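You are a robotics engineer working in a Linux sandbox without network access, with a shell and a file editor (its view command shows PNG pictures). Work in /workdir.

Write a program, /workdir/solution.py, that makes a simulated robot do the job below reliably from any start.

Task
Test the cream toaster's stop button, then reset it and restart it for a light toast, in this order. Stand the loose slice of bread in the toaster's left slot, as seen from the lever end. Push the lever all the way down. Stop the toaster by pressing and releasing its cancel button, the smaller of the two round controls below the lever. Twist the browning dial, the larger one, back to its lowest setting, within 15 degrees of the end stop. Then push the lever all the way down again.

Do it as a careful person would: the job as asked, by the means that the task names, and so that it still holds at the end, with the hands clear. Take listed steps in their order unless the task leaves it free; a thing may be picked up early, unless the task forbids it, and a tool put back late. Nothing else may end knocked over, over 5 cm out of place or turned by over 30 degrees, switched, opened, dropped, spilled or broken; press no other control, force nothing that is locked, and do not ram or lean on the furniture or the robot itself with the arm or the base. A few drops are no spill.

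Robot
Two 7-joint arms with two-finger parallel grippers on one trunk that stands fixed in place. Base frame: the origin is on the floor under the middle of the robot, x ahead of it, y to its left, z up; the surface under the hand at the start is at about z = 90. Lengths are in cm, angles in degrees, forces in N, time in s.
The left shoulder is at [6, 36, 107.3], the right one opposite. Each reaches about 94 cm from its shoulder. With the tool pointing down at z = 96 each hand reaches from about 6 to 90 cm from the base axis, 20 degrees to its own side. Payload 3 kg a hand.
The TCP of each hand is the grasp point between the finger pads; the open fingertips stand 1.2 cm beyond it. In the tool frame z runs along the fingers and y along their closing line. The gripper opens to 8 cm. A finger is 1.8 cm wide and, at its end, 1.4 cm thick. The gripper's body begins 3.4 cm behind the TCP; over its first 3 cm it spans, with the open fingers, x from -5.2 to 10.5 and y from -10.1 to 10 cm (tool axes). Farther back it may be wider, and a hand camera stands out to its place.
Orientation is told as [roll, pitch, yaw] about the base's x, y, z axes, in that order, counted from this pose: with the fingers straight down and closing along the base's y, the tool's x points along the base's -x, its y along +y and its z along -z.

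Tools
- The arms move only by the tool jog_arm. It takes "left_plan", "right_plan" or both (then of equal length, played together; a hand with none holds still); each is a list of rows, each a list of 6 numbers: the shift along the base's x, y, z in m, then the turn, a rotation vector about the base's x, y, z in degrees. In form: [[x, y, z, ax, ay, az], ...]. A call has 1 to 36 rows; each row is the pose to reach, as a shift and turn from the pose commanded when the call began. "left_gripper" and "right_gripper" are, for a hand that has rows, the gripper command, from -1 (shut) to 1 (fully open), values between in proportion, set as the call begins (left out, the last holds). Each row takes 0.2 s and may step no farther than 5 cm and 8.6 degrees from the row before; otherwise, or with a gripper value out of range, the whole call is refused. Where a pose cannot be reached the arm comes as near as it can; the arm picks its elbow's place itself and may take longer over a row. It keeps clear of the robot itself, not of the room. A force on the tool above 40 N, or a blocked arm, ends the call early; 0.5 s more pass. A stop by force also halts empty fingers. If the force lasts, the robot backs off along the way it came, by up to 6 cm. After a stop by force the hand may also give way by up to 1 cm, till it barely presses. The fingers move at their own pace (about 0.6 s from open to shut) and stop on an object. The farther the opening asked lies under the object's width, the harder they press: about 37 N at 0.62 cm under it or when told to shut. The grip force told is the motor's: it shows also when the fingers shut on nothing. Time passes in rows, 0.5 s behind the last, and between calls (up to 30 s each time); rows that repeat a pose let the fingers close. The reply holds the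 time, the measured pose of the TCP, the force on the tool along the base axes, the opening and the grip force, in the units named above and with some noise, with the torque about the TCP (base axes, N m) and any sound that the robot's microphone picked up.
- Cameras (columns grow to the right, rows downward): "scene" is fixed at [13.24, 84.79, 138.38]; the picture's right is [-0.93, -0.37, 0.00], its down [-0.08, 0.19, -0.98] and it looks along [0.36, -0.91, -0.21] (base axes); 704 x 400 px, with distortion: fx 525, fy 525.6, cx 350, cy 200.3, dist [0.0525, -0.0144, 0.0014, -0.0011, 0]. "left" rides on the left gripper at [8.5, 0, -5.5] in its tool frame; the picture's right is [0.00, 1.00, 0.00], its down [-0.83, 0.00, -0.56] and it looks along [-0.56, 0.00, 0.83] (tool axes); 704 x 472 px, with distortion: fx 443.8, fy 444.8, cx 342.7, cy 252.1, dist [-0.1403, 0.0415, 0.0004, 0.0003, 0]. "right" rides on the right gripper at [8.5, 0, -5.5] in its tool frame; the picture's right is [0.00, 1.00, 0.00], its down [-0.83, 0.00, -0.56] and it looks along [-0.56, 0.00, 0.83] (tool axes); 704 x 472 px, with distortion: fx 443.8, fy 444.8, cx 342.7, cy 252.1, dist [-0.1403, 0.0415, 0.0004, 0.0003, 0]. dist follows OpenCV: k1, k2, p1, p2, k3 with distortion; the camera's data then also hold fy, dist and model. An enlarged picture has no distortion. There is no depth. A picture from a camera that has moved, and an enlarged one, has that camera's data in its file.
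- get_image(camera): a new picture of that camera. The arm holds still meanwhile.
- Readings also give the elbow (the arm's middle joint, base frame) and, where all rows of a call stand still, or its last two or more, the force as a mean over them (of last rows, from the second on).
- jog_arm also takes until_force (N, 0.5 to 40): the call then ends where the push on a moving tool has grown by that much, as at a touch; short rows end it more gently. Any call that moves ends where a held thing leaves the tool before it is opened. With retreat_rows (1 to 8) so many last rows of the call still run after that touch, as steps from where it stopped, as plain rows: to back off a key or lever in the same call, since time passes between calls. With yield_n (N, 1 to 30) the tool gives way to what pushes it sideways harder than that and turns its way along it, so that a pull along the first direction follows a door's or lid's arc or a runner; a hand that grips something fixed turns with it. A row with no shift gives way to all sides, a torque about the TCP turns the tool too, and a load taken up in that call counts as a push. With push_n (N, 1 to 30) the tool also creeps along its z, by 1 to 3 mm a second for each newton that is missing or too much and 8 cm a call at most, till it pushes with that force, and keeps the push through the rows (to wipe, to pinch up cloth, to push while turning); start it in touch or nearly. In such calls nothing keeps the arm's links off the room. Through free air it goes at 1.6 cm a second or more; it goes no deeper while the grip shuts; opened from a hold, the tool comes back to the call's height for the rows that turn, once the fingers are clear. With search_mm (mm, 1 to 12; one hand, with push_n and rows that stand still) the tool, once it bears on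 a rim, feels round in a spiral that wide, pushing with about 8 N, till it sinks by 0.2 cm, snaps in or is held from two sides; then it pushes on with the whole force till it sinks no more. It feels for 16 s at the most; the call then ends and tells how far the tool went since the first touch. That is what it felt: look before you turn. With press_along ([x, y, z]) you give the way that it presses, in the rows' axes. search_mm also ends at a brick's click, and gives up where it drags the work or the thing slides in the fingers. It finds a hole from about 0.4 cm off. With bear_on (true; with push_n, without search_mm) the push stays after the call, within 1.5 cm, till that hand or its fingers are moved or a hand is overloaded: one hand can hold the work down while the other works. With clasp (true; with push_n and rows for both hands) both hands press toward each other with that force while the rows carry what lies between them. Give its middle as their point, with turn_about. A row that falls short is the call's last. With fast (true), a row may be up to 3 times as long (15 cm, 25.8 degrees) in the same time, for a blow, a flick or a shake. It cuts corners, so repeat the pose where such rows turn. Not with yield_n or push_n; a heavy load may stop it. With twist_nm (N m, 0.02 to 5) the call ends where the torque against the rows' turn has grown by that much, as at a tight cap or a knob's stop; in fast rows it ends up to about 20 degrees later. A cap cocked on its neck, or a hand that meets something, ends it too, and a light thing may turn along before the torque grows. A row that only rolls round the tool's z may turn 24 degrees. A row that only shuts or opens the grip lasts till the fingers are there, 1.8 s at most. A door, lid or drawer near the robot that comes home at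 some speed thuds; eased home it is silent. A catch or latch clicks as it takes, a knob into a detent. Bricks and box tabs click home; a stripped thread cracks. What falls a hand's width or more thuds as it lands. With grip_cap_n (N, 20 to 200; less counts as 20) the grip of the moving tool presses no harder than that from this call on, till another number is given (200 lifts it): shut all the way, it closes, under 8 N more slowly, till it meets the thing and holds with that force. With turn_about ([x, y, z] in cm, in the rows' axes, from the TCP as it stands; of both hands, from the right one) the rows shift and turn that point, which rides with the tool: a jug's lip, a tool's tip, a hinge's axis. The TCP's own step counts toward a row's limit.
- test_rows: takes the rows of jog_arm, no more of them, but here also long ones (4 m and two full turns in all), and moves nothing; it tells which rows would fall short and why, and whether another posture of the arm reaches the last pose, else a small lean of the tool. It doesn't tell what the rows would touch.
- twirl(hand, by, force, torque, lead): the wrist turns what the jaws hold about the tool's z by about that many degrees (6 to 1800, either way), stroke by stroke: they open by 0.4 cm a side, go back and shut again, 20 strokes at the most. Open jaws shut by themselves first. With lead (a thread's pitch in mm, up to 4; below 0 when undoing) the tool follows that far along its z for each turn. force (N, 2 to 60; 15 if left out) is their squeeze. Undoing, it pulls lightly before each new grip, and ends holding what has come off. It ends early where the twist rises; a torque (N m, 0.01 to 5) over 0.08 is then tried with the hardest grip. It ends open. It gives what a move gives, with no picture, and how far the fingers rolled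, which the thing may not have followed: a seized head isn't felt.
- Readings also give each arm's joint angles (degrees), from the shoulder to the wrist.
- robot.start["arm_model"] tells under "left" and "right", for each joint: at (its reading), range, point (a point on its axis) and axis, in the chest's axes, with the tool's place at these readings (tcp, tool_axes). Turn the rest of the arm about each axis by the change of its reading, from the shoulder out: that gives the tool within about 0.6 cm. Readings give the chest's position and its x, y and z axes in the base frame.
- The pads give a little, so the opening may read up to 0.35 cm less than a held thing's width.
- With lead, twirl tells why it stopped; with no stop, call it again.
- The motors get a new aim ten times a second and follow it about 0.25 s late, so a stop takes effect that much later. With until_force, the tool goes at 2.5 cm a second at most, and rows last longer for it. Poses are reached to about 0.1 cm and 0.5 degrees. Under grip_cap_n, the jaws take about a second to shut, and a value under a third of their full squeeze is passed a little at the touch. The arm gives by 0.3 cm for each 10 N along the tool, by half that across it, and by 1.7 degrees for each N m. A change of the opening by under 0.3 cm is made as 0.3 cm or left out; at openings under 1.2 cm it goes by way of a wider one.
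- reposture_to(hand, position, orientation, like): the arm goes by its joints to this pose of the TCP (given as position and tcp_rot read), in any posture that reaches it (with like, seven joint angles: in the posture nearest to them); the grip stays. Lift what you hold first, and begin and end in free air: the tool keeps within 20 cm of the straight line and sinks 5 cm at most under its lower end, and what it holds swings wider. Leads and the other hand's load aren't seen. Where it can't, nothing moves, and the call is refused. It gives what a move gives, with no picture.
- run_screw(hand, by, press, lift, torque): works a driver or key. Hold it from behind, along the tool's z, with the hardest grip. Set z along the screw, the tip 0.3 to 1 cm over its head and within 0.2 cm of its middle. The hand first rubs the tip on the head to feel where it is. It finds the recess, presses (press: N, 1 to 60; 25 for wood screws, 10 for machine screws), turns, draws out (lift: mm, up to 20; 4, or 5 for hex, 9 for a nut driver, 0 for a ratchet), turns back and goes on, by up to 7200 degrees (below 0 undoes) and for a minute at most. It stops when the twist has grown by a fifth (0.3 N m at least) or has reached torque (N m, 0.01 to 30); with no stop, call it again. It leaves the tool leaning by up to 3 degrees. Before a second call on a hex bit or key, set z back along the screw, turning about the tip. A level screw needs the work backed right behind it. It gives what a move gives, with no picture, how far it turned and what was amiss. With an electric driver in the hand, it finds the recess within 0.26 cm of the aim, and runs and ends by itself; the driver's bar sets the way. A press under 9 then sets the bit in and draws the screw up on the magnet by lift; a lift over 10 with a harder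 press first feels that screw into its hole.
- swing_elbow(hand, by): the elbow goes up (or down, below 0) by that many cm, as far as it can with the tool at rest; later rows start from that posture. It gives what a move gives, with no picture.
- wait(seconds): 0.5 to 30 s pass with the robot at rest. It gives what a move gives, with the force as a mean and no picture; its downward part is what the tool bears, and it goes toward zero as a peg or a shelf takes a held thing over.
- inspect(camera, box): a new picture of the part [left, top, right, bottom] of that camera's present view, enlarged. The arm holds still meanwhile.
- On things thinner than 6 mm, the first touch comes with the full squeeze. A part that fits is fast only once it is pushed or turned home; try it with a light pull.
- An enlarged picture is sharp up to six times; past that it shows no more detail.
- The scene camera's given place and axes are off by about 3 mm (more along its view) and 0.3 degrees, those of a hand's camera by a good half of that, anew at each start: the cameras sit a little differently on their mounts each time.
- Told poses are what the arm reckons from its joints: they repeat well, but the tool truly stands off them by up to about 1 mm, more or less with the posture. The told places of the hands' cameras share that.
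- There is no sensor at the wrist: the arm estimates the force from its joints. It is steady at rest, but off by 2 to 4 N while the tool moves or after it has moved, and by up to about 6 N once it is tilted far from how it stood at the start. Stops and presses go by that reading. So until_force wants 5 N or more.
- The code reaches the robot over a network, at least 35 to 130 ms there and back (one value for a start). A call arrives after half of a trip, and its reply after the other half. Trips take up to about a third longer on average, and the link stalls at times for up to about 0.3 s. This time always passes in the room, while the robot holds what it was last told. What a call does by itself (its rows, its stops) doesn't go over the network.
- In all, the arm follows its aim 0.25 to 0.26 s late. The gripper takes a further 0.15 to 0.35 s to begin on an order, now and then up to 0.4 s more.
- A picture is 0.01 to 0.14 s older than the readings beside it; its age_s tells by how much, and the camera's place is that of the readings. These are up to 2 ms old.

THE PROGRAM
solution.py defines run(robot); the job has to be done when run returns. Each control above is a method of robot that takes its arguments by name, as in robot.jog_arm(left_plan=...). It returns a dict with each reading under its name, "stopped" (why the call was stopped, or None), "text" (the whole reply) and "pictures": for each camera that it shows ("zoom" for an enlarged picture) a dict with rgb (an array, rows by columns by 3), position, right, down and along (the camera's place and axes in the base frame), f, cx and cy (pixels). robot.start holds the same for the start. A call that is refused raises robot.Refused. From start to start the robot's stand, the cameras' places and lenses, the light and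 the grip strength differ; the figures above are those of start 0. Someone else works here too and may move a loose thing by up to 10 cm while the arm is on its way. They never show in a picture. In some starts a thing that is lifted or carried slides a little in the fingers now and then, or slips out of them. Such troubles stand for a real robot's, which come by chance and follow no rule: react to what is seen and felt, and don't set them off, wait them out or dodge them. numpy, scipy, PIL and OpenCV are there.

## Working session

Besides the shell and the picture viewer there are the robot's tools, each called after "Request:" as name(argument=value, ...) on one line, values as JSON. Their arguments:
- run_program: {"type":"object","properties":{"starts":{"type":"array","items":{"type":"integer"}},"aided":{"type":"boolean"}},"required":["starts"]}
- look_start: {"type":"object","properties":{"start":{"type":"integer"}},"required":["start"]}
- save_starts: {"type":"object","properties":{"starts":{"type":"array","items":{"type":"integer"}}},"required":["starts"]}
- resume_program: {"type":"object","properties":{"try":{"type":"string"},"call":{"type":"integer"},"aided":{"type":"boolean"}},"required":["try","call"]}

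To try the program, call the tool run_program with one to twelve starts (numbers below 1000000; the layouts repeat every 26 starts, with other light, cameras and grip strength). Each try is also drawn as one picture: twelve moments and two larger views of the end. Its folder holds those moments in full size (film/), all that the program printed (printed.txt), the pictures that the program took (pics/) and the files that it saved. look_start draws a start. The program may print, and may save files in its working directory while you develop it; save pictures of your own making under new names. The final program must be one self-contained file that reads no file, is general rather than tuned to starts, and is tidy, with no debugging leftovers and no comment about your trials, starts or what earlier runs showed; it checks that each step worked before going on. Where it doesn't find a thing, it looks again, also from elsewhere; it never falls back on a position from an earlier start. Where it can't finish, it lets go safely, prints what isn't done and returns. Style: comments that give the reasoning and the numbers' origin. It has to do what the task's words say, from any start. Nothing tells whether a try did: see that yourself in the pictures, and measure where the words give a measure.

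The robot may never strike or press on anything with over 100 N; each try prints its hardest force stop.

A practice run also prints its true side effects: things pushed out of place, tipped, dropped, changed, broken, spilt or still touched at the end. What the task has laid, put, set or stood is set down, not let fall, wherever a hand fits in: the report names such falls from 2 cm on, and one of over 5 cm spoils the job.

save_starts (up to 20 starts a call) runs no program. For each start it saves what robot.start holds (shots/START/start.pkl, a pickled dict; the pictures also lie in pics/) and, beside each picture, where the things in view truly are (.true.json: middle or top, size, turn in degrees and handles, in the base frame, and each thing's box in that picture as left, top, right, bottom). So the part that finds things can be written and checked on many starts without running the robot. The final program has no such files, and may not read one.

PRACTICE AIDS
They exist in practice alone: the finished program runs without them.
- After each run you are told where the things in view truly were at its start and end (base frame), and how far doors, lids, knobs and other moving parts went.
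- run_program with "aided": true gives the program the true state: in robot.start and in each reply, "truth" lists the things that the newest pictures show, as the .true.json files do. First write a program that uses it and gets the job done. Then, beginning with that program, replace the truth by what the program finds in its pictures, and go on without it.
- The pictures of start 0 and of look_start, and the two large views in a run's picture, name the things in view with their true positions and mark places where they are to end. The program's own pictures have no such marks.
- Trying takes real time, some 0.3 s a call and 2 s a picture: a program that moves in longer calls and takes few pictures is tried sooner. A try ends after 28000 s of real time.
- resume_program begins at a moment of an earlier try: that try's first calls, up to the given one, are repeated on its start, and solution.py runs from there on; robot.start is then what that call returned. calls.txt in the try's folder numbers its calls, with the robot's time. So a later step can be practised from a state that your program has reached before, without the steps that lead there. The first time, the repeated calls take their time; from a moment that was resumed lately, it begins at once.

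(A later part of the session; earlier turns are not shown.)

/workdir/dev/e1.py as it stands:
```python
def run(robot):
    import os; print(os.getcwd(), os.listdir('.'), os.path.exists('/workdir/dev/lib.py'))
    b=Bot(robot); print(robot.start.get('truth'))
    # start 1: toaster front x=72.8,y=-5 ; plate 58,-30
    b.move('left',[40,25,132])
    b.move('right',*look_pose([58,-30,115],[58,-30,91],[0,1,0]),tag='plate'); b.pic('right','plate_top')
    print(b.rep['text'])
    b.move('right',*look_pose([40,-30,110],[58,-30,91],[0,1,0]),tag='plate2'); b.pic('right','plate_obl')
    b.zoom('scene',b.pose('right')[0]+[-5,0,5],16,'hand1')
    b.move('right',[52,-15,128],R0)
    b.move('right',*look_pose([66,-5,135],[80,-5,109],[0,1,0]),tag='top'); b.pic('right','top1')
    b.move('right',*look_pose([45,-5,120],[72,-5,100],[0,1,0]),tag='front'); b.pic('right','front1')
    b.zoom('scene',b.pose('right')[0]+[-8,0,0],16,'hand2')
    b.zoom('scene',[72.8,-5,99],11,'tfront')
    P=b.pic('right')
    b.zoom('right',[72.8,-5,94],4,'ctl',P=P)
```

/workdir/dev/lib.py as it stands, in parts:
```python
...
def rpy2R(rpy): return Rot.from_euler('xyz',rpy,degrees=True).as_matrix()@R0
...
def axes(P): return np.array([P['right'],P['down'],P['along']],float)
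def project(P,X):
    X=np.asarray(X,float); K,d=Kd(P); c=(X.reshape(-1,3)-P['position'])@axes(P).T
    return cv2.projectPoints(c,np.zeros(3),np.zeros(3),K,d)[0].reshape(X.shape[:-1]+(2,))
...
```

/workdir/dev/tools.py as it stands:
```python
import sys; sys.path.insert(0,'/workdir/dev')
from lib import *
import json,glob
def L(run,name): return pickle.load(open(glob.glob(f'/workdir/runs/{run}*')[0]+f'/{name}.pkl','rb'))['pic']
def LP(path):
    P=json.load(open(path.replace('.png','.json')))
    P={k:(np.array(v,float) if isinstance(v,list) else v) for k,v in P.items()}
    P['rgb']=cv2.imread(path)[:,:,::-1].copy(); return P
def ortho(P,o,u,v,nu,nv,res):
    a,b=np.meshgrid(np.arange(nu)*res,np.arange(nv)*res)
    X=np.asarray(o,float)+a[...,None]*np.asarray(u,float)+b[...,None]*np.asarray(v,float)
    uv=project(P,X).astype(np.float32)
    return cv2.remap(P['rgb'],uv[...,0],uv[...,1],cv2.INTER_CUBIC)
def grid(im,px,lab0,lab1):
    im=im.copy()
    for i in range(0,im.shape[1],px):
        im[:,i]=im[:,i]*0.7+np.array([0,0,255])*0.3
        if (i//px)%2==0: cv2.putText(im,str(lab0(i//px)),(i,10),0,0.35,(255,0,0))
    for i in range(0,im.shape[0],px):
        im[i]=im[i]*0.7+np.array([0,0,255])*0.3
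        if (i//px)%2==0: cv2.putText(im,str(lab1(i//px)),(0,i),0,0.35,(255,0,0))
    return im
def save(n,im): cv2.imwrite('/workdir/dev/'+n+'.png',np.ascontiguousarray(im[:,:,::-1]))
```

View /workdir/dev/m1.png

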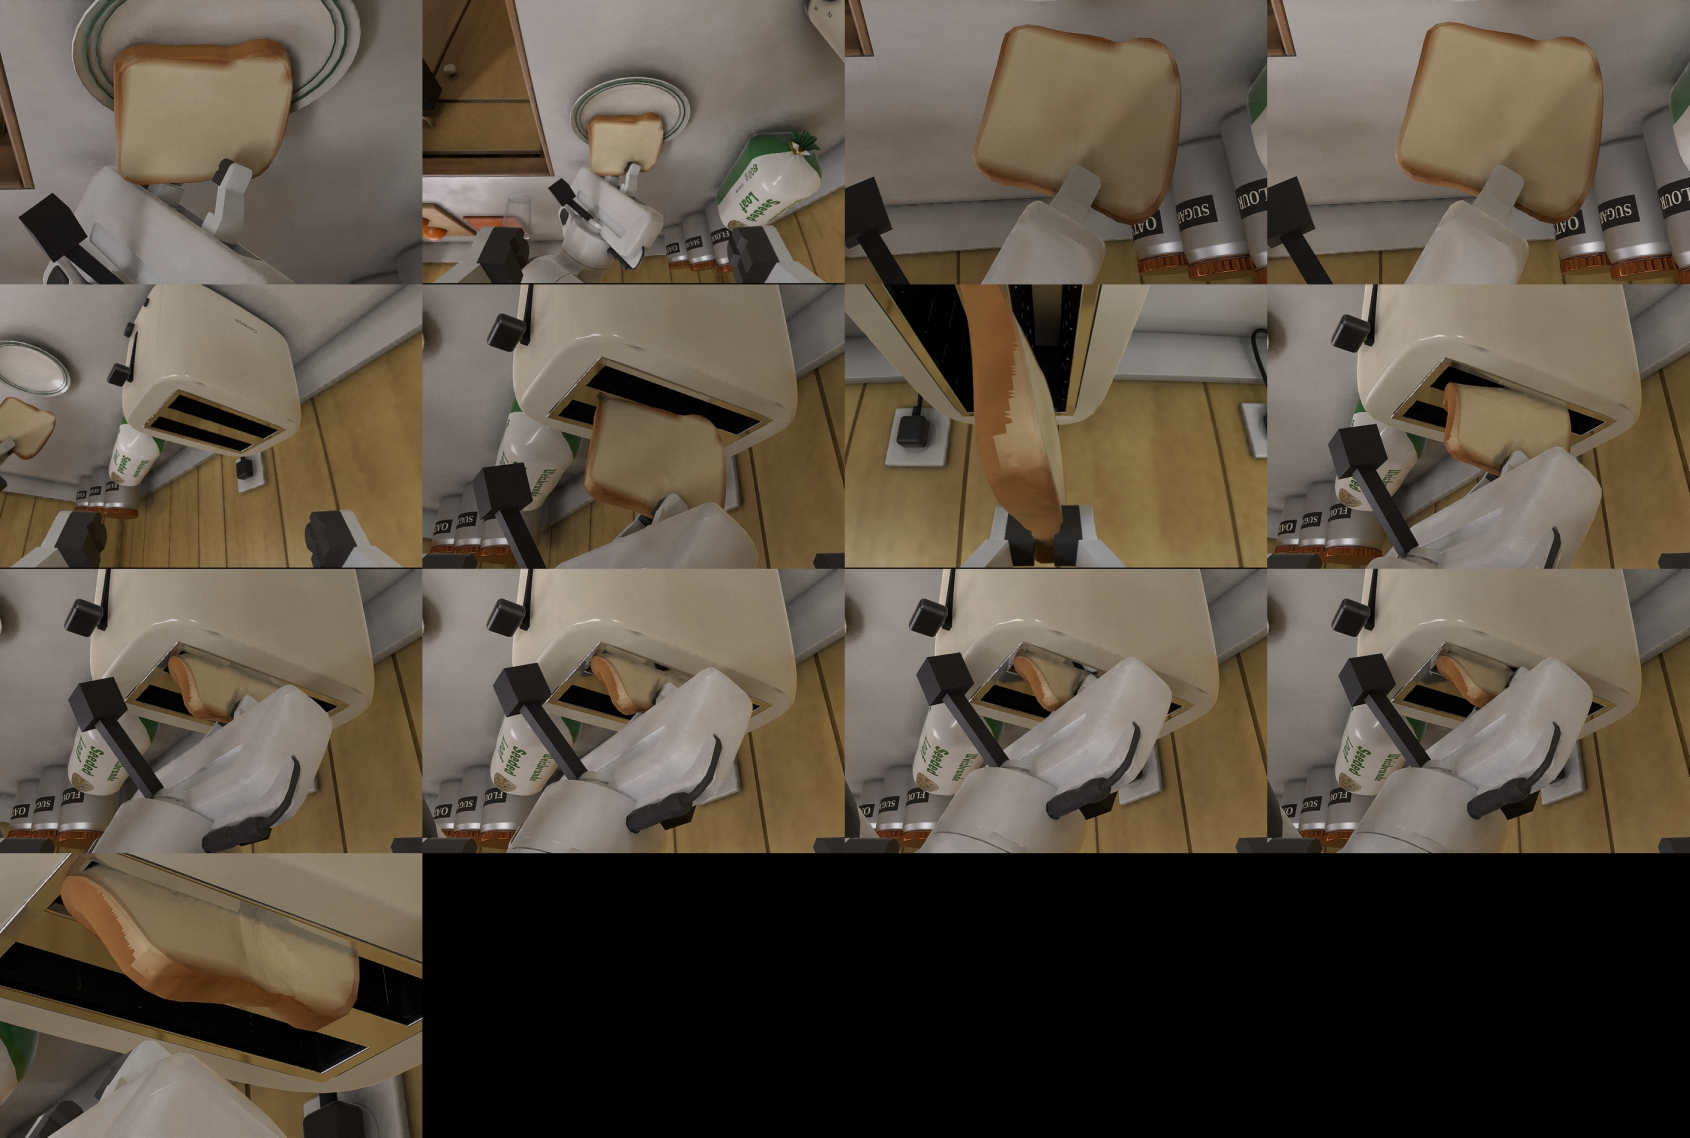

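```bash
cd /workdir/dev; cat > t1.py <<'E'
from tools import *
def chroma(rgb):
    f=cv2.GaussianBlur(rgb.astype(np.float32),(0,0),1.2)+4
    return np.log(f[...,0]/f[...,2]),np.log(f[...,0]/f[...,1]),np.log(f.mean(2))
def mode(a):
    h,e=np.histogram(a,200,(-.5,.5)); h=np.convolve(h,np.ones(5),'same'); return e[h.argmax()]
for f in sorted(glob.glob('../runs/003*/pics/*right.png'))+sorted(glob.glob('../runs/011*/pics/*.png')):
    P=LP(f); a,b,l=chroma(P['rgb']); m=mode(a); s=abs(a-m)<.02
    print(f[-22:],'%.3f %.3f'%(m,np.median(b[s])),'frac %.2f'%s.mean(),'L %.0f'%np.exp(np.median(l[s])), 'mean %.0f'%P['rgb'].mean())
ims=[]
for f in ['../runs/011_start1/pics/026_zoom.png','../runs/011_start1/pics/034_zoom.png','../runs/011_start1/pics/035_right.png','../runs/003_start1/pics/003_right.png','../runs/003_start1/pics/010_right.png','../shots/0/pics/000_right.png']:
    a,b,l=chroma(LP(f)['rgb']); a=a-(.03 if 'shots' not in f else mode(a))
    ims.append(cv2.resize(cv2.applyColorMap(np.clip(a/.8*255,0,255).astype(np.uint8),cv2.COLORMAP_TURBO)[:,:,::-1],(528,354)))
save('m1',np.vstack([np.hstack(ims[:3]),np.hstack(ims[3:])]))
E
python3 t1.py
```

```text
rt1/pics/000_right.png 0.045 0.021 frac 0.53 L 130 mean 113
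rt1/pics/003_right.png 0.030 0.016 frac 0.48 L 155 mean 134
rt1/pics/006_right.png 0.040 0.019 frac 0.53 L 145 mean 122
rt1/pics/010_right.png 0.055 0.019 frac 0.38 L 136 mean 107
rt1/pics/013_right.png 0.050 0.018 frac 0.36 L 136 mean 103
rt1/pics/016_right.png 0.050 0.018 frac 0.36 L 140 mean 107
art1/pics/021_zoom.png 0.060 0.042 frac 0.23 L 138 mean 105
art1/pics/024_left.png 0.065 0.042 frac 0.21 L 153 mean 102
art1/pics/026_zoom.png 0.120 0.064 frac 0.24 L 100 mean 92
art1/pics/029_zoom.png 0.115 0.063 frac 0.25 L 115 mean 105
art1/pics/031_left.png 0.090 0.048 frac 0.20 L 131 mean 100
art1/pics/034_zoom.png 0.090 0.052 frac 0.18 L 120 mean 89
rt1/pics/035_right.png 0.055 0.019 frac 0.10 L 114 mean 88
art1/pics/037_zoom.png 0.090 0.052 frac 0.22 L 132 mean 102
art1/pics/039_zoom.png 0.090 0.052 frac 0.23 L 128 mean 100
art1/pics/042_zoom.png 0.090 0.052 frac 0.24 L 139 mean 109
art1/pics/044_zoom.png 0.090 0.052 frac 0.25 L 138 mean 107
art1/pics/046_zoom.png 0.090 0.052 frac 0.25 L 130 mean 100
art1/pics/048_zoom.png 0.280 0.103 frac 0.15 L 119 mean 82
```

View /workdir/dev/m1.png

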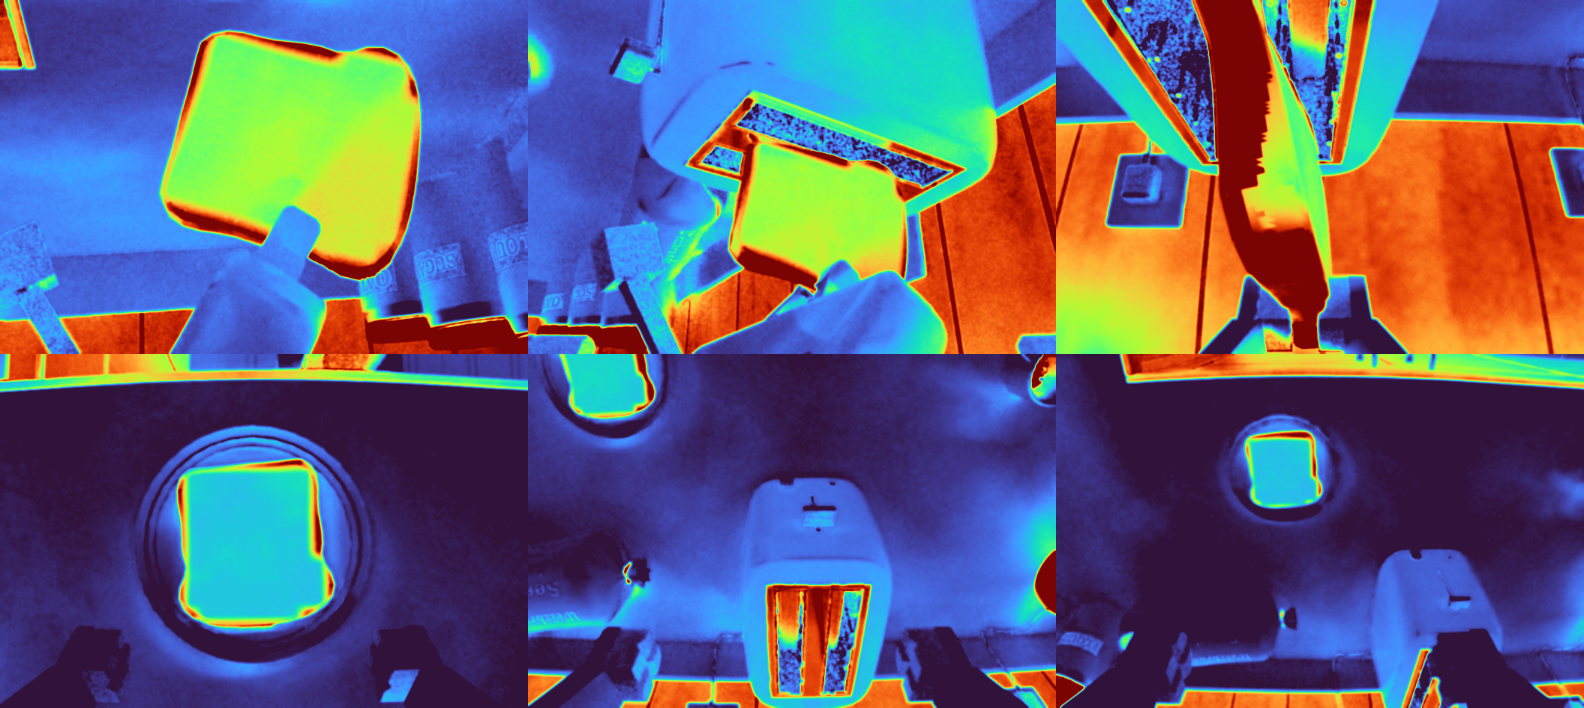

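```bash
cd /workdir/dev; cat > t2.py <<'E'
from tools import *
ims=[];rows=[]
for s in range(40):
  st=pickle.load(open(f'../shots/{s}/start.pkl','rb'))
  for h in('left','right'):
    P=st['pictures'][h]; p=np.array(st[h+'_position']); Q=rpy2R(st[h+'_tcp_rot'])
    cam=Q.T@(np.array(P['position'])-p); A=axes(P)@Q
    if s<2: print(h,cam,A,P['f'],P['cx'],P['cy'],P['rgb'].shape,P.keys())
    P2=dict(P); P2['position']=np.array([8.5,0,-5.5]); 
    P2['right'],P2['along']=np.array([0,1.,0]),CAM_A; P2['down']=np.cross(CAM_A,[0,1,0])
    P2=dict(P); P2['position']=cam; P2['right'],P2['down'],P2['along']=A
    im=ortho(P2,[0.9,-6.5,3.5],[0,1,0],[0,0,-1],260,110,0.05)
    ims.append(im)
    rows.append(np.r_[cam,A[2],A[0],P['f']])
rows=np.array(rows); print(rows.mean(0),rows.std(0),sep='\n')
save('m1',np.vstack([np.hstack(ims[i*6:i*6+6]) for i in range(8)]))
E
python3 t2.py
```

```text
left [ 8.46  0.02 -5.54] [[ 0.    1.    0.  ]
 [-0.83  0.   -0.56]
 [-0.56  0.    0.83]] 443.8 342.7 252.1 (472, 704, 3) dict_keys(['position', 'right', 'down', 'along', 'f', 'cx', 'cy', 'fy', 'dist', 'model', 'age_s', 'rgb'])
right [ 8.48 -0.   -5.58] [[ 0.    1.   -0.  ]
 [-0.83  0.   -0.56]
 [-0.56  0.    0.83]] 443.8 342.7 252.1 (472, 704, 3) dict_keys(['position', 'right', 'down', 'along', 'f', 'cx', 'cy', 'fy', 'dist', 'model', 'age_s', 'rgb'])
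left [ 8.49  0.03 -5.5 ] [[ 0.    1.   -0.  ]
 [-0.83  0.   -0.56]
 [-0.56  0.    0.83]] 443.8 342.7 252.1 (472, 704, 3) dict_keys(['position', 'right', 'down', 'along', 'f', 'cx', 'cy', 'fy', 'dist', 'model', 'age_s', 'rgb'])
right [ 8.47  0.04 -5.55] [[ 0.    1.   -0.  ]
 [-0.83  0.   -0.56]
 [-0.56  0.    0.83]] 443.8 342.7 252.1 (472, 704, 3) dict_keys(['position', 'right', 'down', 'along', 'f', 'cx', 'cy', 'fy', 'dist', 'model', 'age_s', 'rgb'])
[  8.5   -0.    -5.54  -0.56  -0.     0.83  -0.     1.     0.   443.8 ]
[0.03 0.04 0.03 0.   0.   0.   0.   0.   0.   0.  ]
```

View /workdir/dev/m1.png

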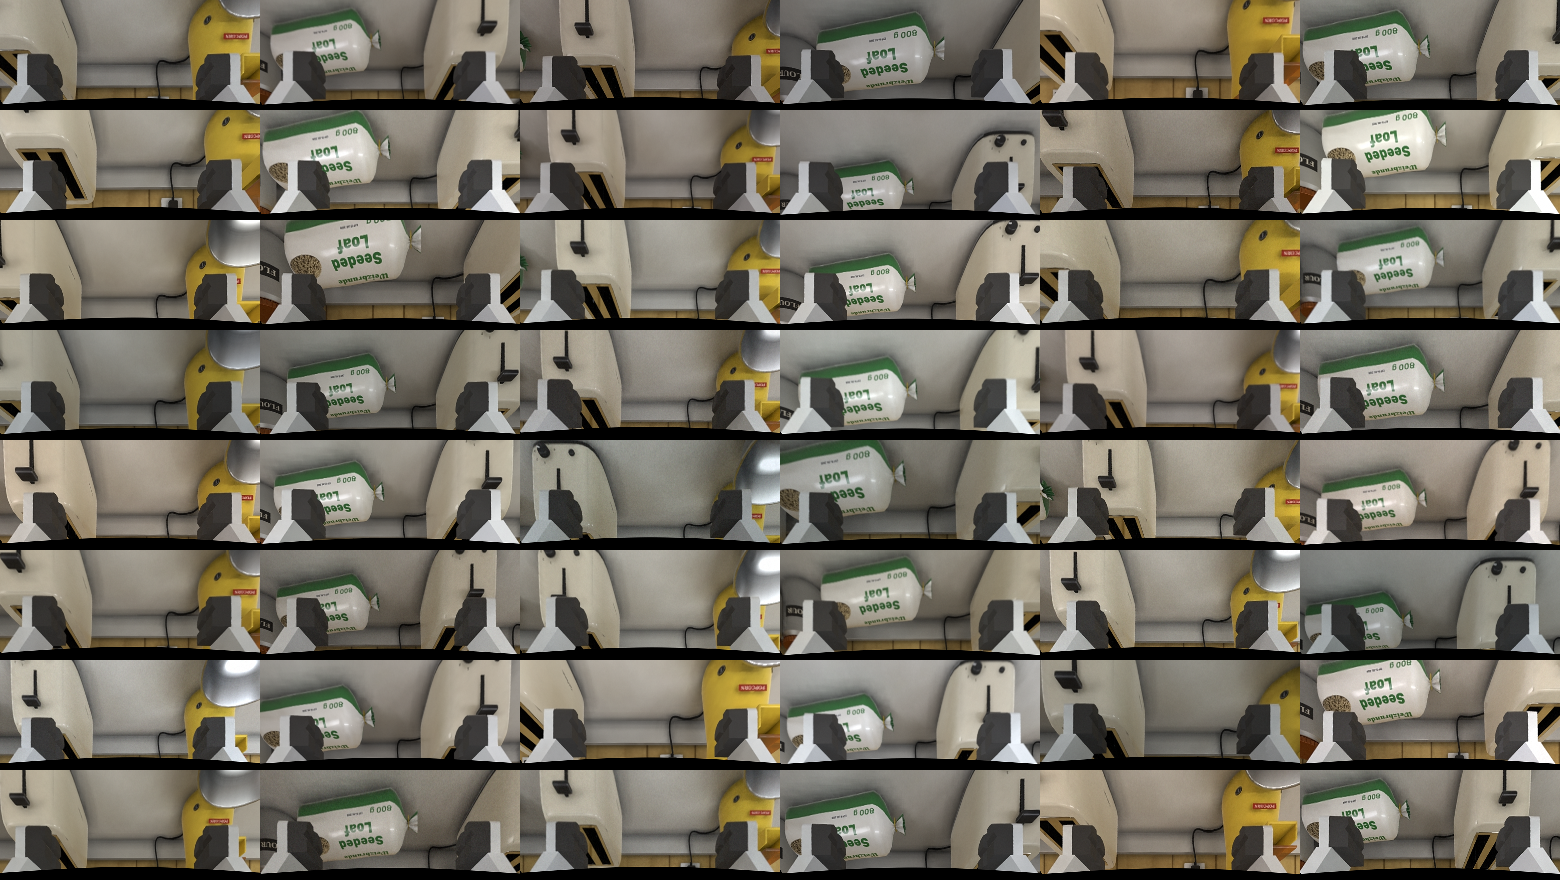

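```bash
cd /workdir/dev; cat > t3.py <<'E'
from tools import *
Ps=[]
for s in range(40):
  st=pickle.load(open(f'../shots/{s}/start.pkl','rb'))
  for h in('left','right'):
    P=st['pictures'][h]; p=np.array(st[h+'_position']); Q=rpy2R(st[h+'_tcp_rot'])
    P2=dict(P); P2['position']=np.array([8.5,0,-5.54]); P2['right'],P2['along']=np.array([0,1.,0]),CAM_A; P2['down']=np.cross(CAM_A,[0,1,0])
    P2['L']=np.log(cv2.GaussianBlur(P['rgb'].astype(np.float32).mean(2),(0,0),1)+5); Ps.append(P2)
from scipy.ndimage import map_coordinates
from scipy.optimize import minimize
def model(y0=4.95,top=1.1,knee=-0.25):
    D=[];Lh=[];e=0.12
    for sg in(-1,1):
        for z in np.linspace(knee+.2,top-.2,5): D.append([.9,sg*(y0-e),z]);Lh.append([.9,sg*(y0+e),z])
        for t in np.linspace(.15,.7,4): D.append([.9,sg*(y0-t-e*.7),knee-t+e*.7]);Lh.append([.9,sg*(y0-t+e*.7),knee-t-e*.7])
        for y in np.linspace(4.1,y0-.2,4): D.append([.9,sg*y,top-e]);Lh.append([.9,sg*y,top+e])
    return np.array(D),np.array(Lh)
D,Lh=model()
def samp(P,X):
    uv=project(P,X); return map_coordinates(P['L'],[uv[...,1],uv[...,0]],order=1,mode='nearest')
def score(P,T): return np.tanh(samp(P,Lh+T[:,None])-samp(P,D+T[:,None])).mean(1)
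g=np.arange(-.6,.61,.1); G=np.stack(np.meshgrid(g,g,g),-1).reshape(-1,3)
Ts=[];ims=[]
for P in Ps:
    t=G[score(P,G).argmax()]
    for k in(.3,.1): t=(t+G*k)[score(P,t+G*k).argmax()]
    Ts.append(np.r_[t,score(P,t[None])]); ims.append(ortho(P,np.array([0.9,-6.5,2.])+t,[0,1,0],[0,0,-1],1300,400,0.01).astype(float))
Ts=np.array(Ts); np.set_printoptions(precision=3); print(Ts.mean(0),Ts.std(0),Ts.min(0),Ts.max(0))
print(np.corrcoef(Ts[:,:3].T))
save('m1',grid(np.mean(ims,0).astype(np.uint8),50,lambda i:-6.5+i/2,lambda i:2-i/2))
E
python3 t3.py
```

```text
[ 0.019  0.002 -0.211  0.767] [0.134 0.104 0.21  0.039] [-0.28  -0.23  -0.83   0.629] [0.26 0.22 0.25 0.82]
[[ 1.     0.098 -0.652]
 [ 0.098  1.     0.02 ]
 [-0.652  0.02   1.   ]]
```

View /workdir/dev/m1.png

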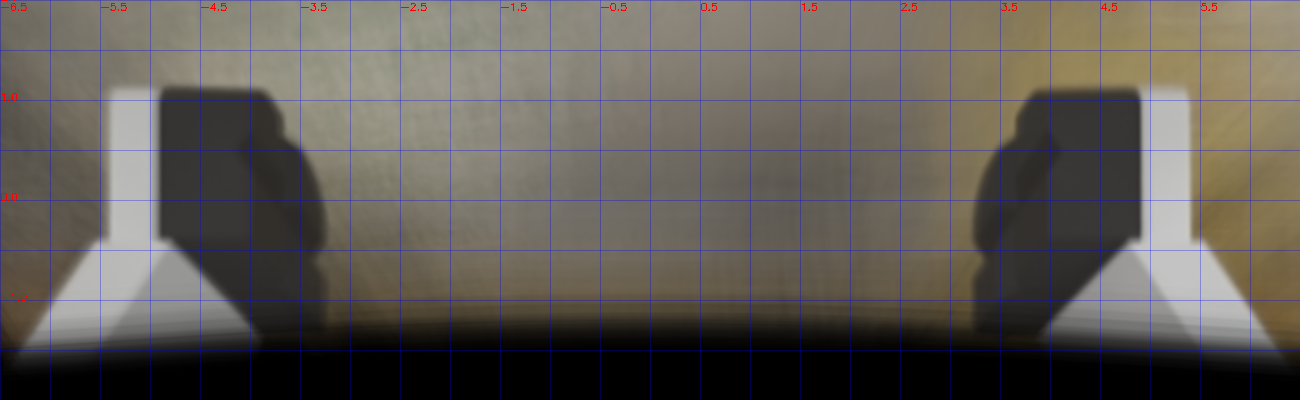

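```bash
cd /workdir/dev
cat > p1_see.py <<'E'
"""Load a slice into the toaster, start it, cancel, turn the dial to its lowest, start it again.

The right hand does the work and the left hand's camera watches.  Lengths are in cm, angles in
degrees, forces in N.  Sizes of the toaster, the plate, the slice and the fingers were measured
in rectified camera pictures; where those things stand is found anew from the pictures.
"""
import cv2
import numpy as np
from scipy.ndimage import map_coordinates
from scipy.spatial.transform import Rotation

X, Y, Z = np.eye(3)
COUNTER = 90.0                            # height of the work top, as the task gives it
DOWN = np.diag([-1.0, 1.0, -1.0])         # the tool's axes at roll = pitch = yaw = 0
CAMERA_AT = np.array([8.5, 0.0, -5.5])    # hand camera in the tool frame, as the task gives it
CAMERA_PITCH = 34.2                       # its view leans this far from the fingers

# The toaster's own frame: origin on the counter under the middle of the lever end, x along the
# slots, y to the left as seen from that end.
TOASTER_TOP = 19.0
SLOT_FROM, SLOT_TO, SLOT_Y, SLOT_HALF = 5.0, 21.6, 2.8, 1.6
CARRIAGE = 12.0                           # what the slice stands on while the lever is up
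SLIT_HALF, SLIT_FOOT = 0.35, 7.1          # the black slit that the lever runs in
LEVER_UP, LEVER_TRAVEL = 16.3, 7.6        # middle of the paddle, which stands out 2.6
BUTTON = np.array([-0.5, 3.0, 3.8])       # middle of its face; 1.3 across
DIAL = np.array([-1.35, -3.0, 3.8])       # middle of its face; 2.4 across

PLATE_RADIUS = 8.15
PLATE_RINGS = ((7.4, 2.1), (6.8, 1.8))    # radius and height of its two painted rings
SLICE_THICK = 1.4
CRUST = 0.45                              # width of the brown margin round the crumb


class Trouble(Exception):
    """A step cannot be finished."""


# ---------------------------------------------------------------------------------- geometry

def unit(v):
    return np.asarray(v, float) / np.linalg.norm(v)


def turn(axis, degrees):
    return Rotation.from_rotvec(unit(axis) * np.radians(degrees)).as_matrix()


def heading(v):
    return np.degrees(np.arctan2(v[1], v[0]))


def tilted(pitch, yaw=0.0):
    """Tool axes with the fingers raised by pitch from straight down, towards the heading yaw."""
    return turn(Z, yaw) @ turn(Y, -pitch) @ DOWN


def lattice(*ranges):
    return np.stack(np.meshgrid(*ranges, indexing="ij"), -1).reshape(-1, len(ranges))


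def placed(poses, points):
    """Points of a thing on the counter in the base frame, for each of its poses (x, y, yaw)."""
    x, y, yaw = (np.asarray(poses, float)[..., k, None] for k in range(3))
    a, b, c = np.atleast_2d(points).T
    cos, sin = np.cos(np.radians(yaw)), np.sin(np.radians(yaw))
    return np.stack([x + cos * a - sin * b, y + sin * a + cos * b, COUNTER + c + 0 * x], -1)


def refine(score, guess, span, rounds=5):
    """Maximise score on a shrinking grid, which unlike a gradient copes with picture grain."""
    offsets = lattice(*[np.linspace(-s, s, 9) for s in span])
    best = np.asarray(guess, float)
    for k in range(rounds):
        trials = best + offsets * 0.45 ** k
        values = score(trials)
        best = trials[values.argmax()]
    return best, values.max()


# ------------------------------------------------------------------------------------ vision

class View:
    """A picture that is read at points in space.

    Its layers are logarithms, so that differences in them don't depend on the exposure:
    light is the brightness, warmth is red over blue, counted from the grey of the counter.
    """

    def __init__(self, picture, shift=0.0, grey=None):
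        self.origin = np.array(picture["position"], float) + shift
        self.axes = np.array([picture[k] for k in ("right", "down", "along")], float)
        self.focal = np.array([picture["f"], picture.get("fy", picture["f"])])
        self.centre = np.array([picture["cx"], picture["cy"]])
        self.dist = picture.get("dist", (0.0,) * 5)
        rgb = cv2.GaussianBlur(picture["rgb"].astype(np.float32), (0, 0), 1.0) + 5
        self.light = np.log(rgb.mean(2))
        warmth = np.log(rgb[..., 0] / rgb[..., 2])
        if grey is None:                  # the counter is the commonest colour in a wide view
            counts, levels = np.histogram(warmth, 200, (-0.5, 0.5))
            grey = levels[np.convolve(counts, np.ones(7), "same").argmax()]
        self.grey, self.warmth = grey, warmth - grey

    def pixels(self, points):
        local = (np.asarray(points, float) - self.origin) @ self.axes.T
        depth = np.maximum(local[..., 2], 1e-3)
        a, b = local[..., 0] / depth, local[..., 1] / depth
        k1, k2, p1, p2, k3 = self.dist
        r2 = a * a + b * b
        radial = 1 + r2 * (k1 + r2 * (k2 + r2 * k3))
        uv = np.stack([a * radial + 2 * p1 * a * b + p2 * (r2 + 2 * a * a),
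                       b * radial + 2 * p2 * a * b + p1 * (r2 + 2 * b * b)], -1)
        return np.where(r2[..., None] < 1.5, uv * self.focal + self.centre, -1e3)

    def read(self, layer, points):
        """The layer where the points appear; NaN outside the picture."""
        uv = self.pixels(points)
        return map_coordinates(layer, [uv[..., 1], uv[..., 0]], order=1, cval=np.nan)

    def contrast(self, dark, bright):
        """Mean contrast of point pairs.  It saturates, so no single edge outvotes the others."""
        step = self.read(self.light, bright) - self.read(self.light, dark)
        return np.nan_to_num(np.tanh(step)).mean(-1)


def pairs(edges, reach):
    """Dark and bright points to either side of edges: (from, to, towards bright, number)."""
    middle = np.vstack([np.linspace(a, b, n) for a, b, _, n in edges])
    across = np.vstack([np.tile(unit(d), (n, 1)) for _, _, d, n in edges])
    return middle - reach * across, middle + reach * across


def mount_error(view, tcp, axes):
    """How far the hand camera sits off its told place (tool frame), from the open fingers.

    The edges between each dark pad and its white backing show against any background.
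    """
    edges = []
    for s in (-1, 1):
        edges += [((0.9, s * 4.91, -0.4), (0.9, s * 4.91, 0.7), s * Y, 5),
                  ((0.9, s * 4.65, -0.74), (0.9, s * 4.1, -1.29), s * Y - Z, 4),
                  ((0.9, s * 4.1, 0.91), (0.9, s * 4.7, 0.91), Z, 4)]
    dark, bright = pairs(edges, 0.1)

    def score(shifts):
        return view.contrast(tcp + (dark - shifts[:, None]) @ axes.T,
                             tcp + (bright - shifts[:, None]) @ axes.T)

    shift, quality = refine(score, np.zeros(3), (0.45, 0.4, 0.6))
    return shift if quality > 0.4 else np.zeros(3)


def toaster_edges():
    """Outlines of the two slots, the lever's slit and the button: all dark on a bright ground."""
    edges = []
    for s in (-1, 1):
        for side in (-1, 1):
            y = s * SLOT_Y + side * SLOT_HALF
            edges.append(((SLOT_FROM + 1, y, TOASTER_TOP), (SLOT_TO - 1, y, TOASTER_TOP),
                          side * Y, 6))
        for x, out in ((SLOT_FROM, -X), (SLOT_TO, X)):
            edges.append(((x, s * SLOT_Y - 1, TOASTER_TOP), (x, s * SLOT_Y + 1, TOASTER_TOP),
                          out, 3))
        edges.append(((0, s * SLIT_HALF, SLIT_FOOT + 0.4), (0, s * SLIT_HALF, 15), s * Y, 8))
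    edges.append(((0, -0.15, SLIT_FOOT), (0, 0.15, SLIT_FOOT), -Z, 3))
    for angle in range(0, 360, 45):
        out = turn(X, angle) @ Z
        rim = BUTTON + 0.25 * X + 0.7 * out
        edges.append((rim, rim, out, 1))
    return edges


def fit_toaster(view, guess):
    """Sharpen a pose (x, y, yaw) that is right to a centimetre.  Returns it and its quality."""
    pose = guess
    for reach, span in ((0.4, (1.2, 1.2, 6.0)), (0.15, (0.4, 0.4, 1.5))):
        dark, bright = pairs(toaster_edges(), reach)
        pose, quality = refine(lambda p: view.contrast(placed(p, dark), placed(p, bright)),
                               pose, span, 4)
    return pose, quality


def search_toaster(view):
    """The best fit of the toaster anywhere within the arms' reach, lever end to the robot."""
    dark, bright = [], []
    for s in (-1, 1):
        for x in (6.5, 11, 15.5, 20):
            dark.append((x, s * SLOT_Y, TOASTER_TOP))
            bright.append((x, s * 6.2, TOASTER_TOP))
        for z in (8, 10.5, 13):
            dark.append((0, 0, z))
            bright.append((0, s * 3.5, z))
        dark += [(6.5, s * SLOT_Y, TOASTER_TOP), (20, s * SLOT_Y, TOASTER_TOP), DIAL, BUTTON]
        bright += [(3, s * SLOT_Y, TOASTER_TOP), (23.5, s * SLOT_Y, TOASTER_TOP),
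                   (0, 0, 4), (0, s * 3, 7)]
    poses = lattice(np.arange(40, 95, 1.0), np.arange(-55, 55, 1.0), np.arange(-30, 31, 7.5))
    thickened = cv2.erode(view.light, np.ones((7, 7)))      # lest the grid step over the slit
    steps = view.read(view.light, placed(poses, bright)) - view.read(thickened, placed(poses, dark))
    values = np.nan_to_num(np.tanh(steps)).mean(-1)
    return max((fit_toaster(view, poses[k]) for k in np.argsort(-values)[:4]), key=lambda f: f[1])


def disc(radius):
    size = 2 * int(round(radius)) + 1
    return cv2.getStructuringElement(cv2.MORPH_ELLIPSE, (size, size))


def find_slice(view, middle, u, v, half, cell=0.1):
    """Outline of the slice's face on the plane through middle along u and v, or None.

    The crumb is an evenly warm patch, fenced in by the much warmer crust.  How warm it is depends
    on the light, so all likely levels are tried and the patch most like a slice is taken.
    """
    a, b = np.meshgrid(*[np.arange(-h, h, cell) for h in half])
    points = middle + a[..., None] * u + b[..., None] * v
    warmth = view.read(view.warmth, points)
    best, outline = 0.0, None
    for level in np.arange(0.14, 0.62, 0.03):
        band = (np.abs(warmth - level) < 0.04 + 0.2 * level).astype(np.uint8)
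        band = cv2.morphologyEx(band, cv2.MORPH_CLOSE, disc(1))
        band = cv2.morphologyEx(band, cv2.MORPH_OPEN, disc(0.7 / cell))
        for contour in cv2.findContours(band, cv2.RETR_EXTERNAL, cv2.CHAIN_APPROX_NONE)[0]:
            short, long = sorted(np.array(cv2.minAreaRect(contour)[1]) * cell)
            area = cv2.contourArea(contour) * cell ** 2
            # The crumb measures about 8.5 by 9.8 and fills most of that rectangle.
            if not (6.5 < short < 10.3 and 8.0 < long < 11.6):
                continue
            likeness = area / (short * long) - 0.5 * abs(np.log(area / 76))
            if likeness > max(best, 0.62):
                patch = cv2.drawContours(np.zeros_like(band), [contour], -1, 1, -1)
                patch = cv2.dilate(patch, disc(CRUST / cell))
                rim = cv2.findContours(patch, cv2.RETR_EXTERNAL, cv2.CHAIN_APPROX_NONE)[0][0][:, 0]
                best, outline = likeness, points[rim[:, 1], rim[:, 0]]
    return outline


def find_plate(view, near):
    """Middle of the plate if one stands within 14 cm of near, from its dark painted rings."""
    around = np.array([turn(Z, a) @ X for a in range(0, 360, 8)])
    rings = np.vstack([around * r + Z * h for r, h in PLATE_RINGS])
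    outward = np.vstack([around + 0.5 * Z] * 2) * 0.28

    def score(places):
        at = np.column_stack([places, np.full(len(places), COUNTER)])[:, None] + rings
        line = view.read(view.light, at)
        ridge = np.minimum(view.read(view.light, at + outward),
                           view.read(view.light, at - outward)) - line
        return np.nan_to_num(np.clip(ridge / 0.15, 0, 1)).mean(-1)

    places = near[:2] + lattice(*[np.arange(-14, 14, 0.2)] * 2)
    middle, quality = refine(score, places[score(places).argmax()], (0.2, 0.2), 2)
    return np.append(middle, COUNTER), quality
E
cat > t4.py <<'E'
from p1_see import *
import pickle,json,time
import tools as T
np.set_printoptions(precision=2,suppress=True,linewidth=170)
def tool(st,h): return np.array(st[h+'_position']),Rotation.from_euler('xyz',st[h+'_tcp_rot'],degrees=True).as_matrix()@DOWN
E=[];S=[]
for s in range(40):
  st=pickle.load(open(f'../shots/{s}/start.pkl','rb')); out=f'{s:2d}'
  tr={}
  for c in('left','right','scene'):
    j=json.load(open(f'../shots/{s}/pics/000_{c}.true.json'))
    for x in (j if isinstance(j,list) else j['things']): tr[x['name']]=x
  face=np.array(tr['toaster browning dial']['pivot'][:2])+[0,3]
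  for h in('left','right'):
    p,Q=tool(st,h); v=View(st['pictures'][h]); e=mount_error(v,p,Q); E.append(e)
    v=View(st['pictures'][h],Q@e); t0=time.time(); pose,q=search_toaster(v)
    out+=f' | {h[0]} T {pose-np.r_[face,0]} q{q:.2f}'
  t1=time.time(); o=find_slice(v,np.array([60,-20,92.6]),X,Y,(35,60),0.2); t2=time.time()
  if o is not None:
    c=(o.max(0)+o.min(0))/2; cs=np.array(tr['slice of bread']['corners']); o=find_slice(v,c,X,Y,(9,9))
    r=cv2.minAreaRect(o[:,:2].astype(np.float32))
    pl,q=find_plate(v,c); out+=f" S {np.array(r[0])-tr['slice of bread']['centre'][:2]} {np.sort(r[1])} {(r[2]+45)%90-45:.0f} P {pl[:2]-tr['pie plate']['centre'][:2]} q{q:.2f}"
  print(out)
print(np.mean(E,0),np.std(E,0),t1-t0,t2-t1)
E
python3 t4.py
```

```text
 0 | l T [ 0.15 -0.03  0.2 ] q0.34 | r T [ 0.   -0.12 -0.26] q0.35 S [-0.02  0.3 ] [ 9.71 10.59] -1 P [-0.36 -0.27] q0.26
 1 | l T [ 0.05 -0.05  0.33] q0.57 | r T [-0.18 -0.25  0.99] q0.38 S [0.1 0. ] [ 9.8 10.6] 0 P [ 0.25 -0.18] q0.45
 2 | l T [0.2  0.34 0.2 ] q0.43 | r T [ 0.13 -0.07 -1.2 ] q0.31 S [0.15 0.2 ] [ 9.8 10.7] 0 P [0.3 0. ] q0.44
 3 | l T [ 0.47 -0.2   0.4 ] q0.52 | r T [-0.07 -0.21 -0.39] q0.34 S [0.  0.2] [ 9.8 10.6] 0 P [-0.15  0.15] q0.41
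 4 | l T [0.03 0.01 0.07] q0.51 | r T [-21.42 -19.61  32.12] q0.10 S [0.15 0.15] [ 9.7 10.7] 0 P [ 0.25 -0.28] q0.39
 5 | l T [ 0.07 -0.11 -0.04] q0.41 | r T [0.46 0.09 0.29] q0.36 S [0.35 0.3 ] [ 9.8 10.7] 0 P [ 0.05 -0.35] q0.44
 6 | l T [ 0.23 -0.25  0.56] q0.31 | r T [0.37 0.15 0.31] q0.51 S [0.25 0.25] [ 9.9 10.7] 0 P [0.17 0.3 ] q0.47
 7 | l T [0.12 0.06 0.04] q0.49 | r T [ 0.1   0.07 -3.55] q0.24 S [0.15 0.35] [ 9.7 10.7] 0 P [0.03 0.37] q0.46Traceback (most recent call last):
  File "/workdir/dev/t4.py", line 22, in <module>
    pl,q=find_plate(v,c); out+=f" S {np.array(r[0])-tr['slice of bread']['centre'][:2]} {np.sort(r[1])} {(r[2]+45)%90-45:.0f} P {pl[:2]-tr['pie plate']['centre'][:2]} q{q:.2f}"
                                                                                                                                        ~~^^^^^^^^^^^^^
KeyError: 'pie plate'
```

```bash
cd /workdir/dev; cat > t5.py <<'E'
from p1_see import *
import pickle,json,time
import tools as T
np.set_printoptions(precision=2,suppress=True,linewidth=170)
def tool(st,h): return np.array(st[h+'_position']),Rotation.from_euler('xyz',st[h+'_tcp_rot'],degrees=True).as_matrix()@DOWN
st=pickle.load(open(f'../shots/1/start.pkl','rb')); p,Q=tool(st,'right'); e=mount_error(View(st['pictures']['right']),p,Q); print(e)
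vs=[]
for n in('plate_top','plate_obl','top1','front1'):
    d=pickle.load(open(f'../runs/003_start1/{n}.pkl','rb')); p,Q=tool(d['read'],'right'); print(n,mount_error(View(d['pic']),p,Q)); vs.append(View(d['pic'],Q@e))
around=np.array([turn(Z,a)@X for a in range(0,360,4)])
def sc(v,c,r,z):
    at=np.array([c[0],c[1],90+z])+around*r; o=(around+.5*Z)*.2
    return np.nan_to_num((v.read(v.light,at+o)+v.read(v.light,at-o))/2-v.read(v.light,at)).mean()
from scipy.optimize import minimize
for r0,z0 in((7.4,2.1),(6.8,1.8)):
    best=max(((sum(sc(v,(58,-30),r,z) for v in vs[:2]),r,z) for r in np.arange(r0-.3,r0+.3,.05) for z in np.arange(z0-.6,z0+.6,.1)))
    R=minimize(lambda a:-sum(sc(v,a[:2],a[2],a[3]) for v in vs[:2]),[58,-30,best[1],best[2]],method='Nelder-Mead',options={'initial_simplex':np.array([58,-30,best[1],best[2]])+np.vstack([np.zeros(4),np.eye(4)*.08])}); print(best,R.x,R.fun)
ims=[]
for v in vs[2:]:
    pose,q=search_toaster(v); print(pose,q)
    for o,u,w in(([72.8,-5-7,109],Y,X),([72.8,-5-7,111],Y,-Z)):
        a,b=np.meshgrid(np.arange(0,14,.04),np.arange(0,24,.04)); im=np.exp(np.nan_to_num(v.read(v.light,o+a[...,None]*u+b[...,None]*w)))
        ims.append(T.grid(np.repeat(im[...,None],3,2).clip(0,255).astype(np.uint8),25,lambda i:i-7,lambda i:i if w[0] else 21-i))
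T.save('m1',np.hstack(ims))
E
python3 t5.py
```

```text
[ 0.2   0.15 -0.28]Traceback (most recent call last):
  File "/workdir/dev/t5.py", line 9, in <module>
    d=pickle.load(open(f'../runs/003_start1/{n}.pkl','rb')); p,Q=tool(d['read'],'right'); print(n,mount_error(View(d['pic']),p,Q)); vs.append(View(d['pic'],Q@e))
                                                                 ~~~~^^^^^^^^^^^^^^^^^^^
  File "/workdir/dev/t5.py", line 5, in tool
    def tool(st,h): return np.array(st[h+'_position']),Rotation.from_euler('xyz',st[h+'_tcp_rot'],degrees=True).as_matrix()@DOWN
                                    ~~^^^^^^^^^^^^^^^
KeyError: 'right_position'
```

View /workdir/dev/m1.png

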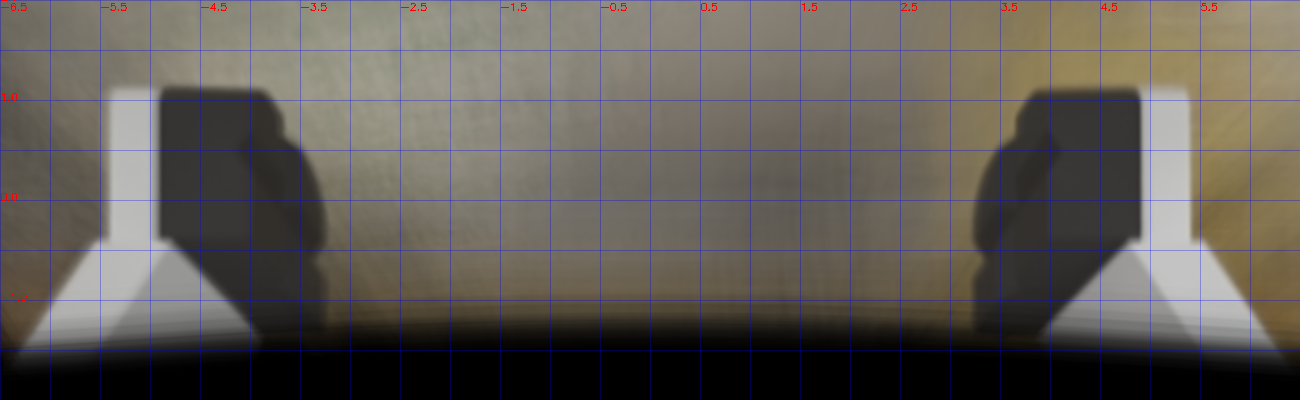

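```bash
cd /workdir/dev; python3 - <<'E'
s=open('p1_see.py').read()
s=s.replace('''CAMERA_AT = np.array([8.5, 0.0, -5.5])    # hand camera in the tool frame, as the task gives it
CAMERA_PITCH = 34.2                       # its view leans this far from the fingers
''','''CAMERA_AT = np.array([8.5, 0.0, -5.54])   # a hand camera's place in the tool frame
CAMERA_AXES = np.array([[0, 1, 0], [-0.8272, 0, -0.5619], [-0.5619, 0, 0.8272]])  # and its axes
''')
s=s.replace('def mount_error(view, tcp, axes):','def mount_error(view):')
s=s.replace('''    dark, bright = pairs(edges, 0.1)

''','''    dark, bright = pairs(edges, 0.1)
    axes = view.axes.T @ CAMERA_AXES
    tcp = view.origin - axes @ CAMERA_AT

''')
open('p1_see.py','w').write(s)
s=open('t5.py').read()
s=s.replace("['right']),p,Q)","['right']))").replace("p,Q=tool(d['read'],'right'); print(n,mount_error(View(d['pic']),p,Q))","Q=View(d['pic']).axes.T@CAMERA_AXES; print(n,mount_error(View(d['pic'])))")
open('t5.py','w').write(s)
s=open('t4.py').read()
s=s.replace("mount_error(v,p,Q)","mount_error(v)").replace("tr['pie plate']['centre'][:2]","face+[14.8,25]")
open('t4.py','w').write(s)
E
python3 t5.py; cat ../runs/003_start1/pics/017_zoom.json ../runs/003_start1/pics/016_right.json; python3 -c "
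import pickle; d=pickle.load(open('../runs/003_start1/ctl.pkl','rb')); print(d['read'])"
```

```text
[ 0.17  0.19 -0.29]
plate_top [ 0.11  0.23 -0.26]
plate_obl [ 0.1   0.23 -0.24]
top1 [ 0.12  0.22 -0.27]
front1 [ 0.09  0.23 -0.24]
(np.float32(0.86711526), np.float64(7.649999999999999), np.float64(2.0000000000000004)) [ 58.04 -30.08   7.66   1.94] -1.1046032905578613
(np.float32(0.52770704), np.float64(7.049999999999998), np.float64(1.8000000000000007)) [ 58.03 -30.07   7.06   1.77] -0.6912508010864258
[72.84 -5.11  0.29] 0.6489552
[72.96 -5.06  0.18] 0.7253842
{"position": [45.06, -4.99, 120.05], "right": [-0.0043, 1.0, 0.0006], "down": [0.5919, 0.002, 0.8061], "along": [0.806, 0.0038, -0.5919], "f": 2215.3, "cx": 363.2, "cy": 508.9, "age_s": 0.035}{"position": [45.07, -4.99, 120.05], "right": [-0.0043, 1.0, 0.0006], "down": [0.5919, 0.002, 0.8061], "along": [0.806, 0.0038, -0.5919], "f": 443.8, "cx": 342.7, "cy": 252.1, "fy": 444.8, "dist": [-0.1403, 0.0415, 0.0004, 0.0003, 0], "model": "radial", "age_s": 0.019}{'stopped': None, 'text': '4.99 times; it has an f, cx and cy of its own', '4.99 times; it has an f, cx and cy of its own': '', 'truth': [{'name': 'slice of bread', 'centre': [57.9, -30.0, 91.7], 'corners': [[62.8, -34.6, 92.1], [61.8, -24.5, 92.0], [52.3, -26.2, 92.0], [53.0, -34.8, 92.0]], 'top_z': 92.9}, {'name': 'toaster lever', 'centre': [83.1, -5.0, 102.6], 'handles': [[71.2, -5.0, 106.3]], 'moves': 'slides', 'axis': [0.0, 0.0, -1.0], 'now': -0.0, 'shut_open': [0.0, 7.6]}, {'name': 'toaster cancel button', 'centre': [72.5, -2.0, 93.8], 'handles': [[72.4, -2.0, 93.8]], 'moves': 'slides', 'axis': [1.0, 0.0, 0.0], 'now': -0.0, 'shut_open': [0.0, 0.2]}, {'name': 'toaster browning dial', 'centre': [72.2, -8.0, 93.8], 'handles': [[72.1, -8.0, 93.8]], 'moves':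 'turns', 'axis': [1.0, 0.0, 0.0], 'pivot': [72.8, -8.0, 93.8], 'now': 100.0, 'shut_open': [0.0, 250.0]}, {'name': 'toaster', 'centre': [86.2, -5.0, 99.5], 'size': [17.0, 27.0, 19.0], 'yaw': -90.0, 'tilt': 0, 'foot_top_z': [90.0, 109.0]}, {'name': 'pie plate', 'centre': [58.0, -30.0, 91.2], 'size': [17.0, 16.2, 2.4], 'yaw': -90.0, 'tilt': 0, 'foot_top_z': [90.0, 92.4]}, {'name': 'kernel cup', 'centre': [56.4, 20.2, 93.0], 'size': [13.6, 6.8, 6.0], 'yaw': -120.0, 'tilt': 0, 'foot_top_z': [90.0, 96.0]}, {'name': 'pan cupboard drawer', 'centre': [64.4, -10.2, 74.7], 'handles': [[41.9, -10.2, 76.5]], 'moves': 'slides', 'axis': [-1.0, 0.0, 0.0], 'now': 0.0, 'shut_open': [0.0, 37.4]}]}
```

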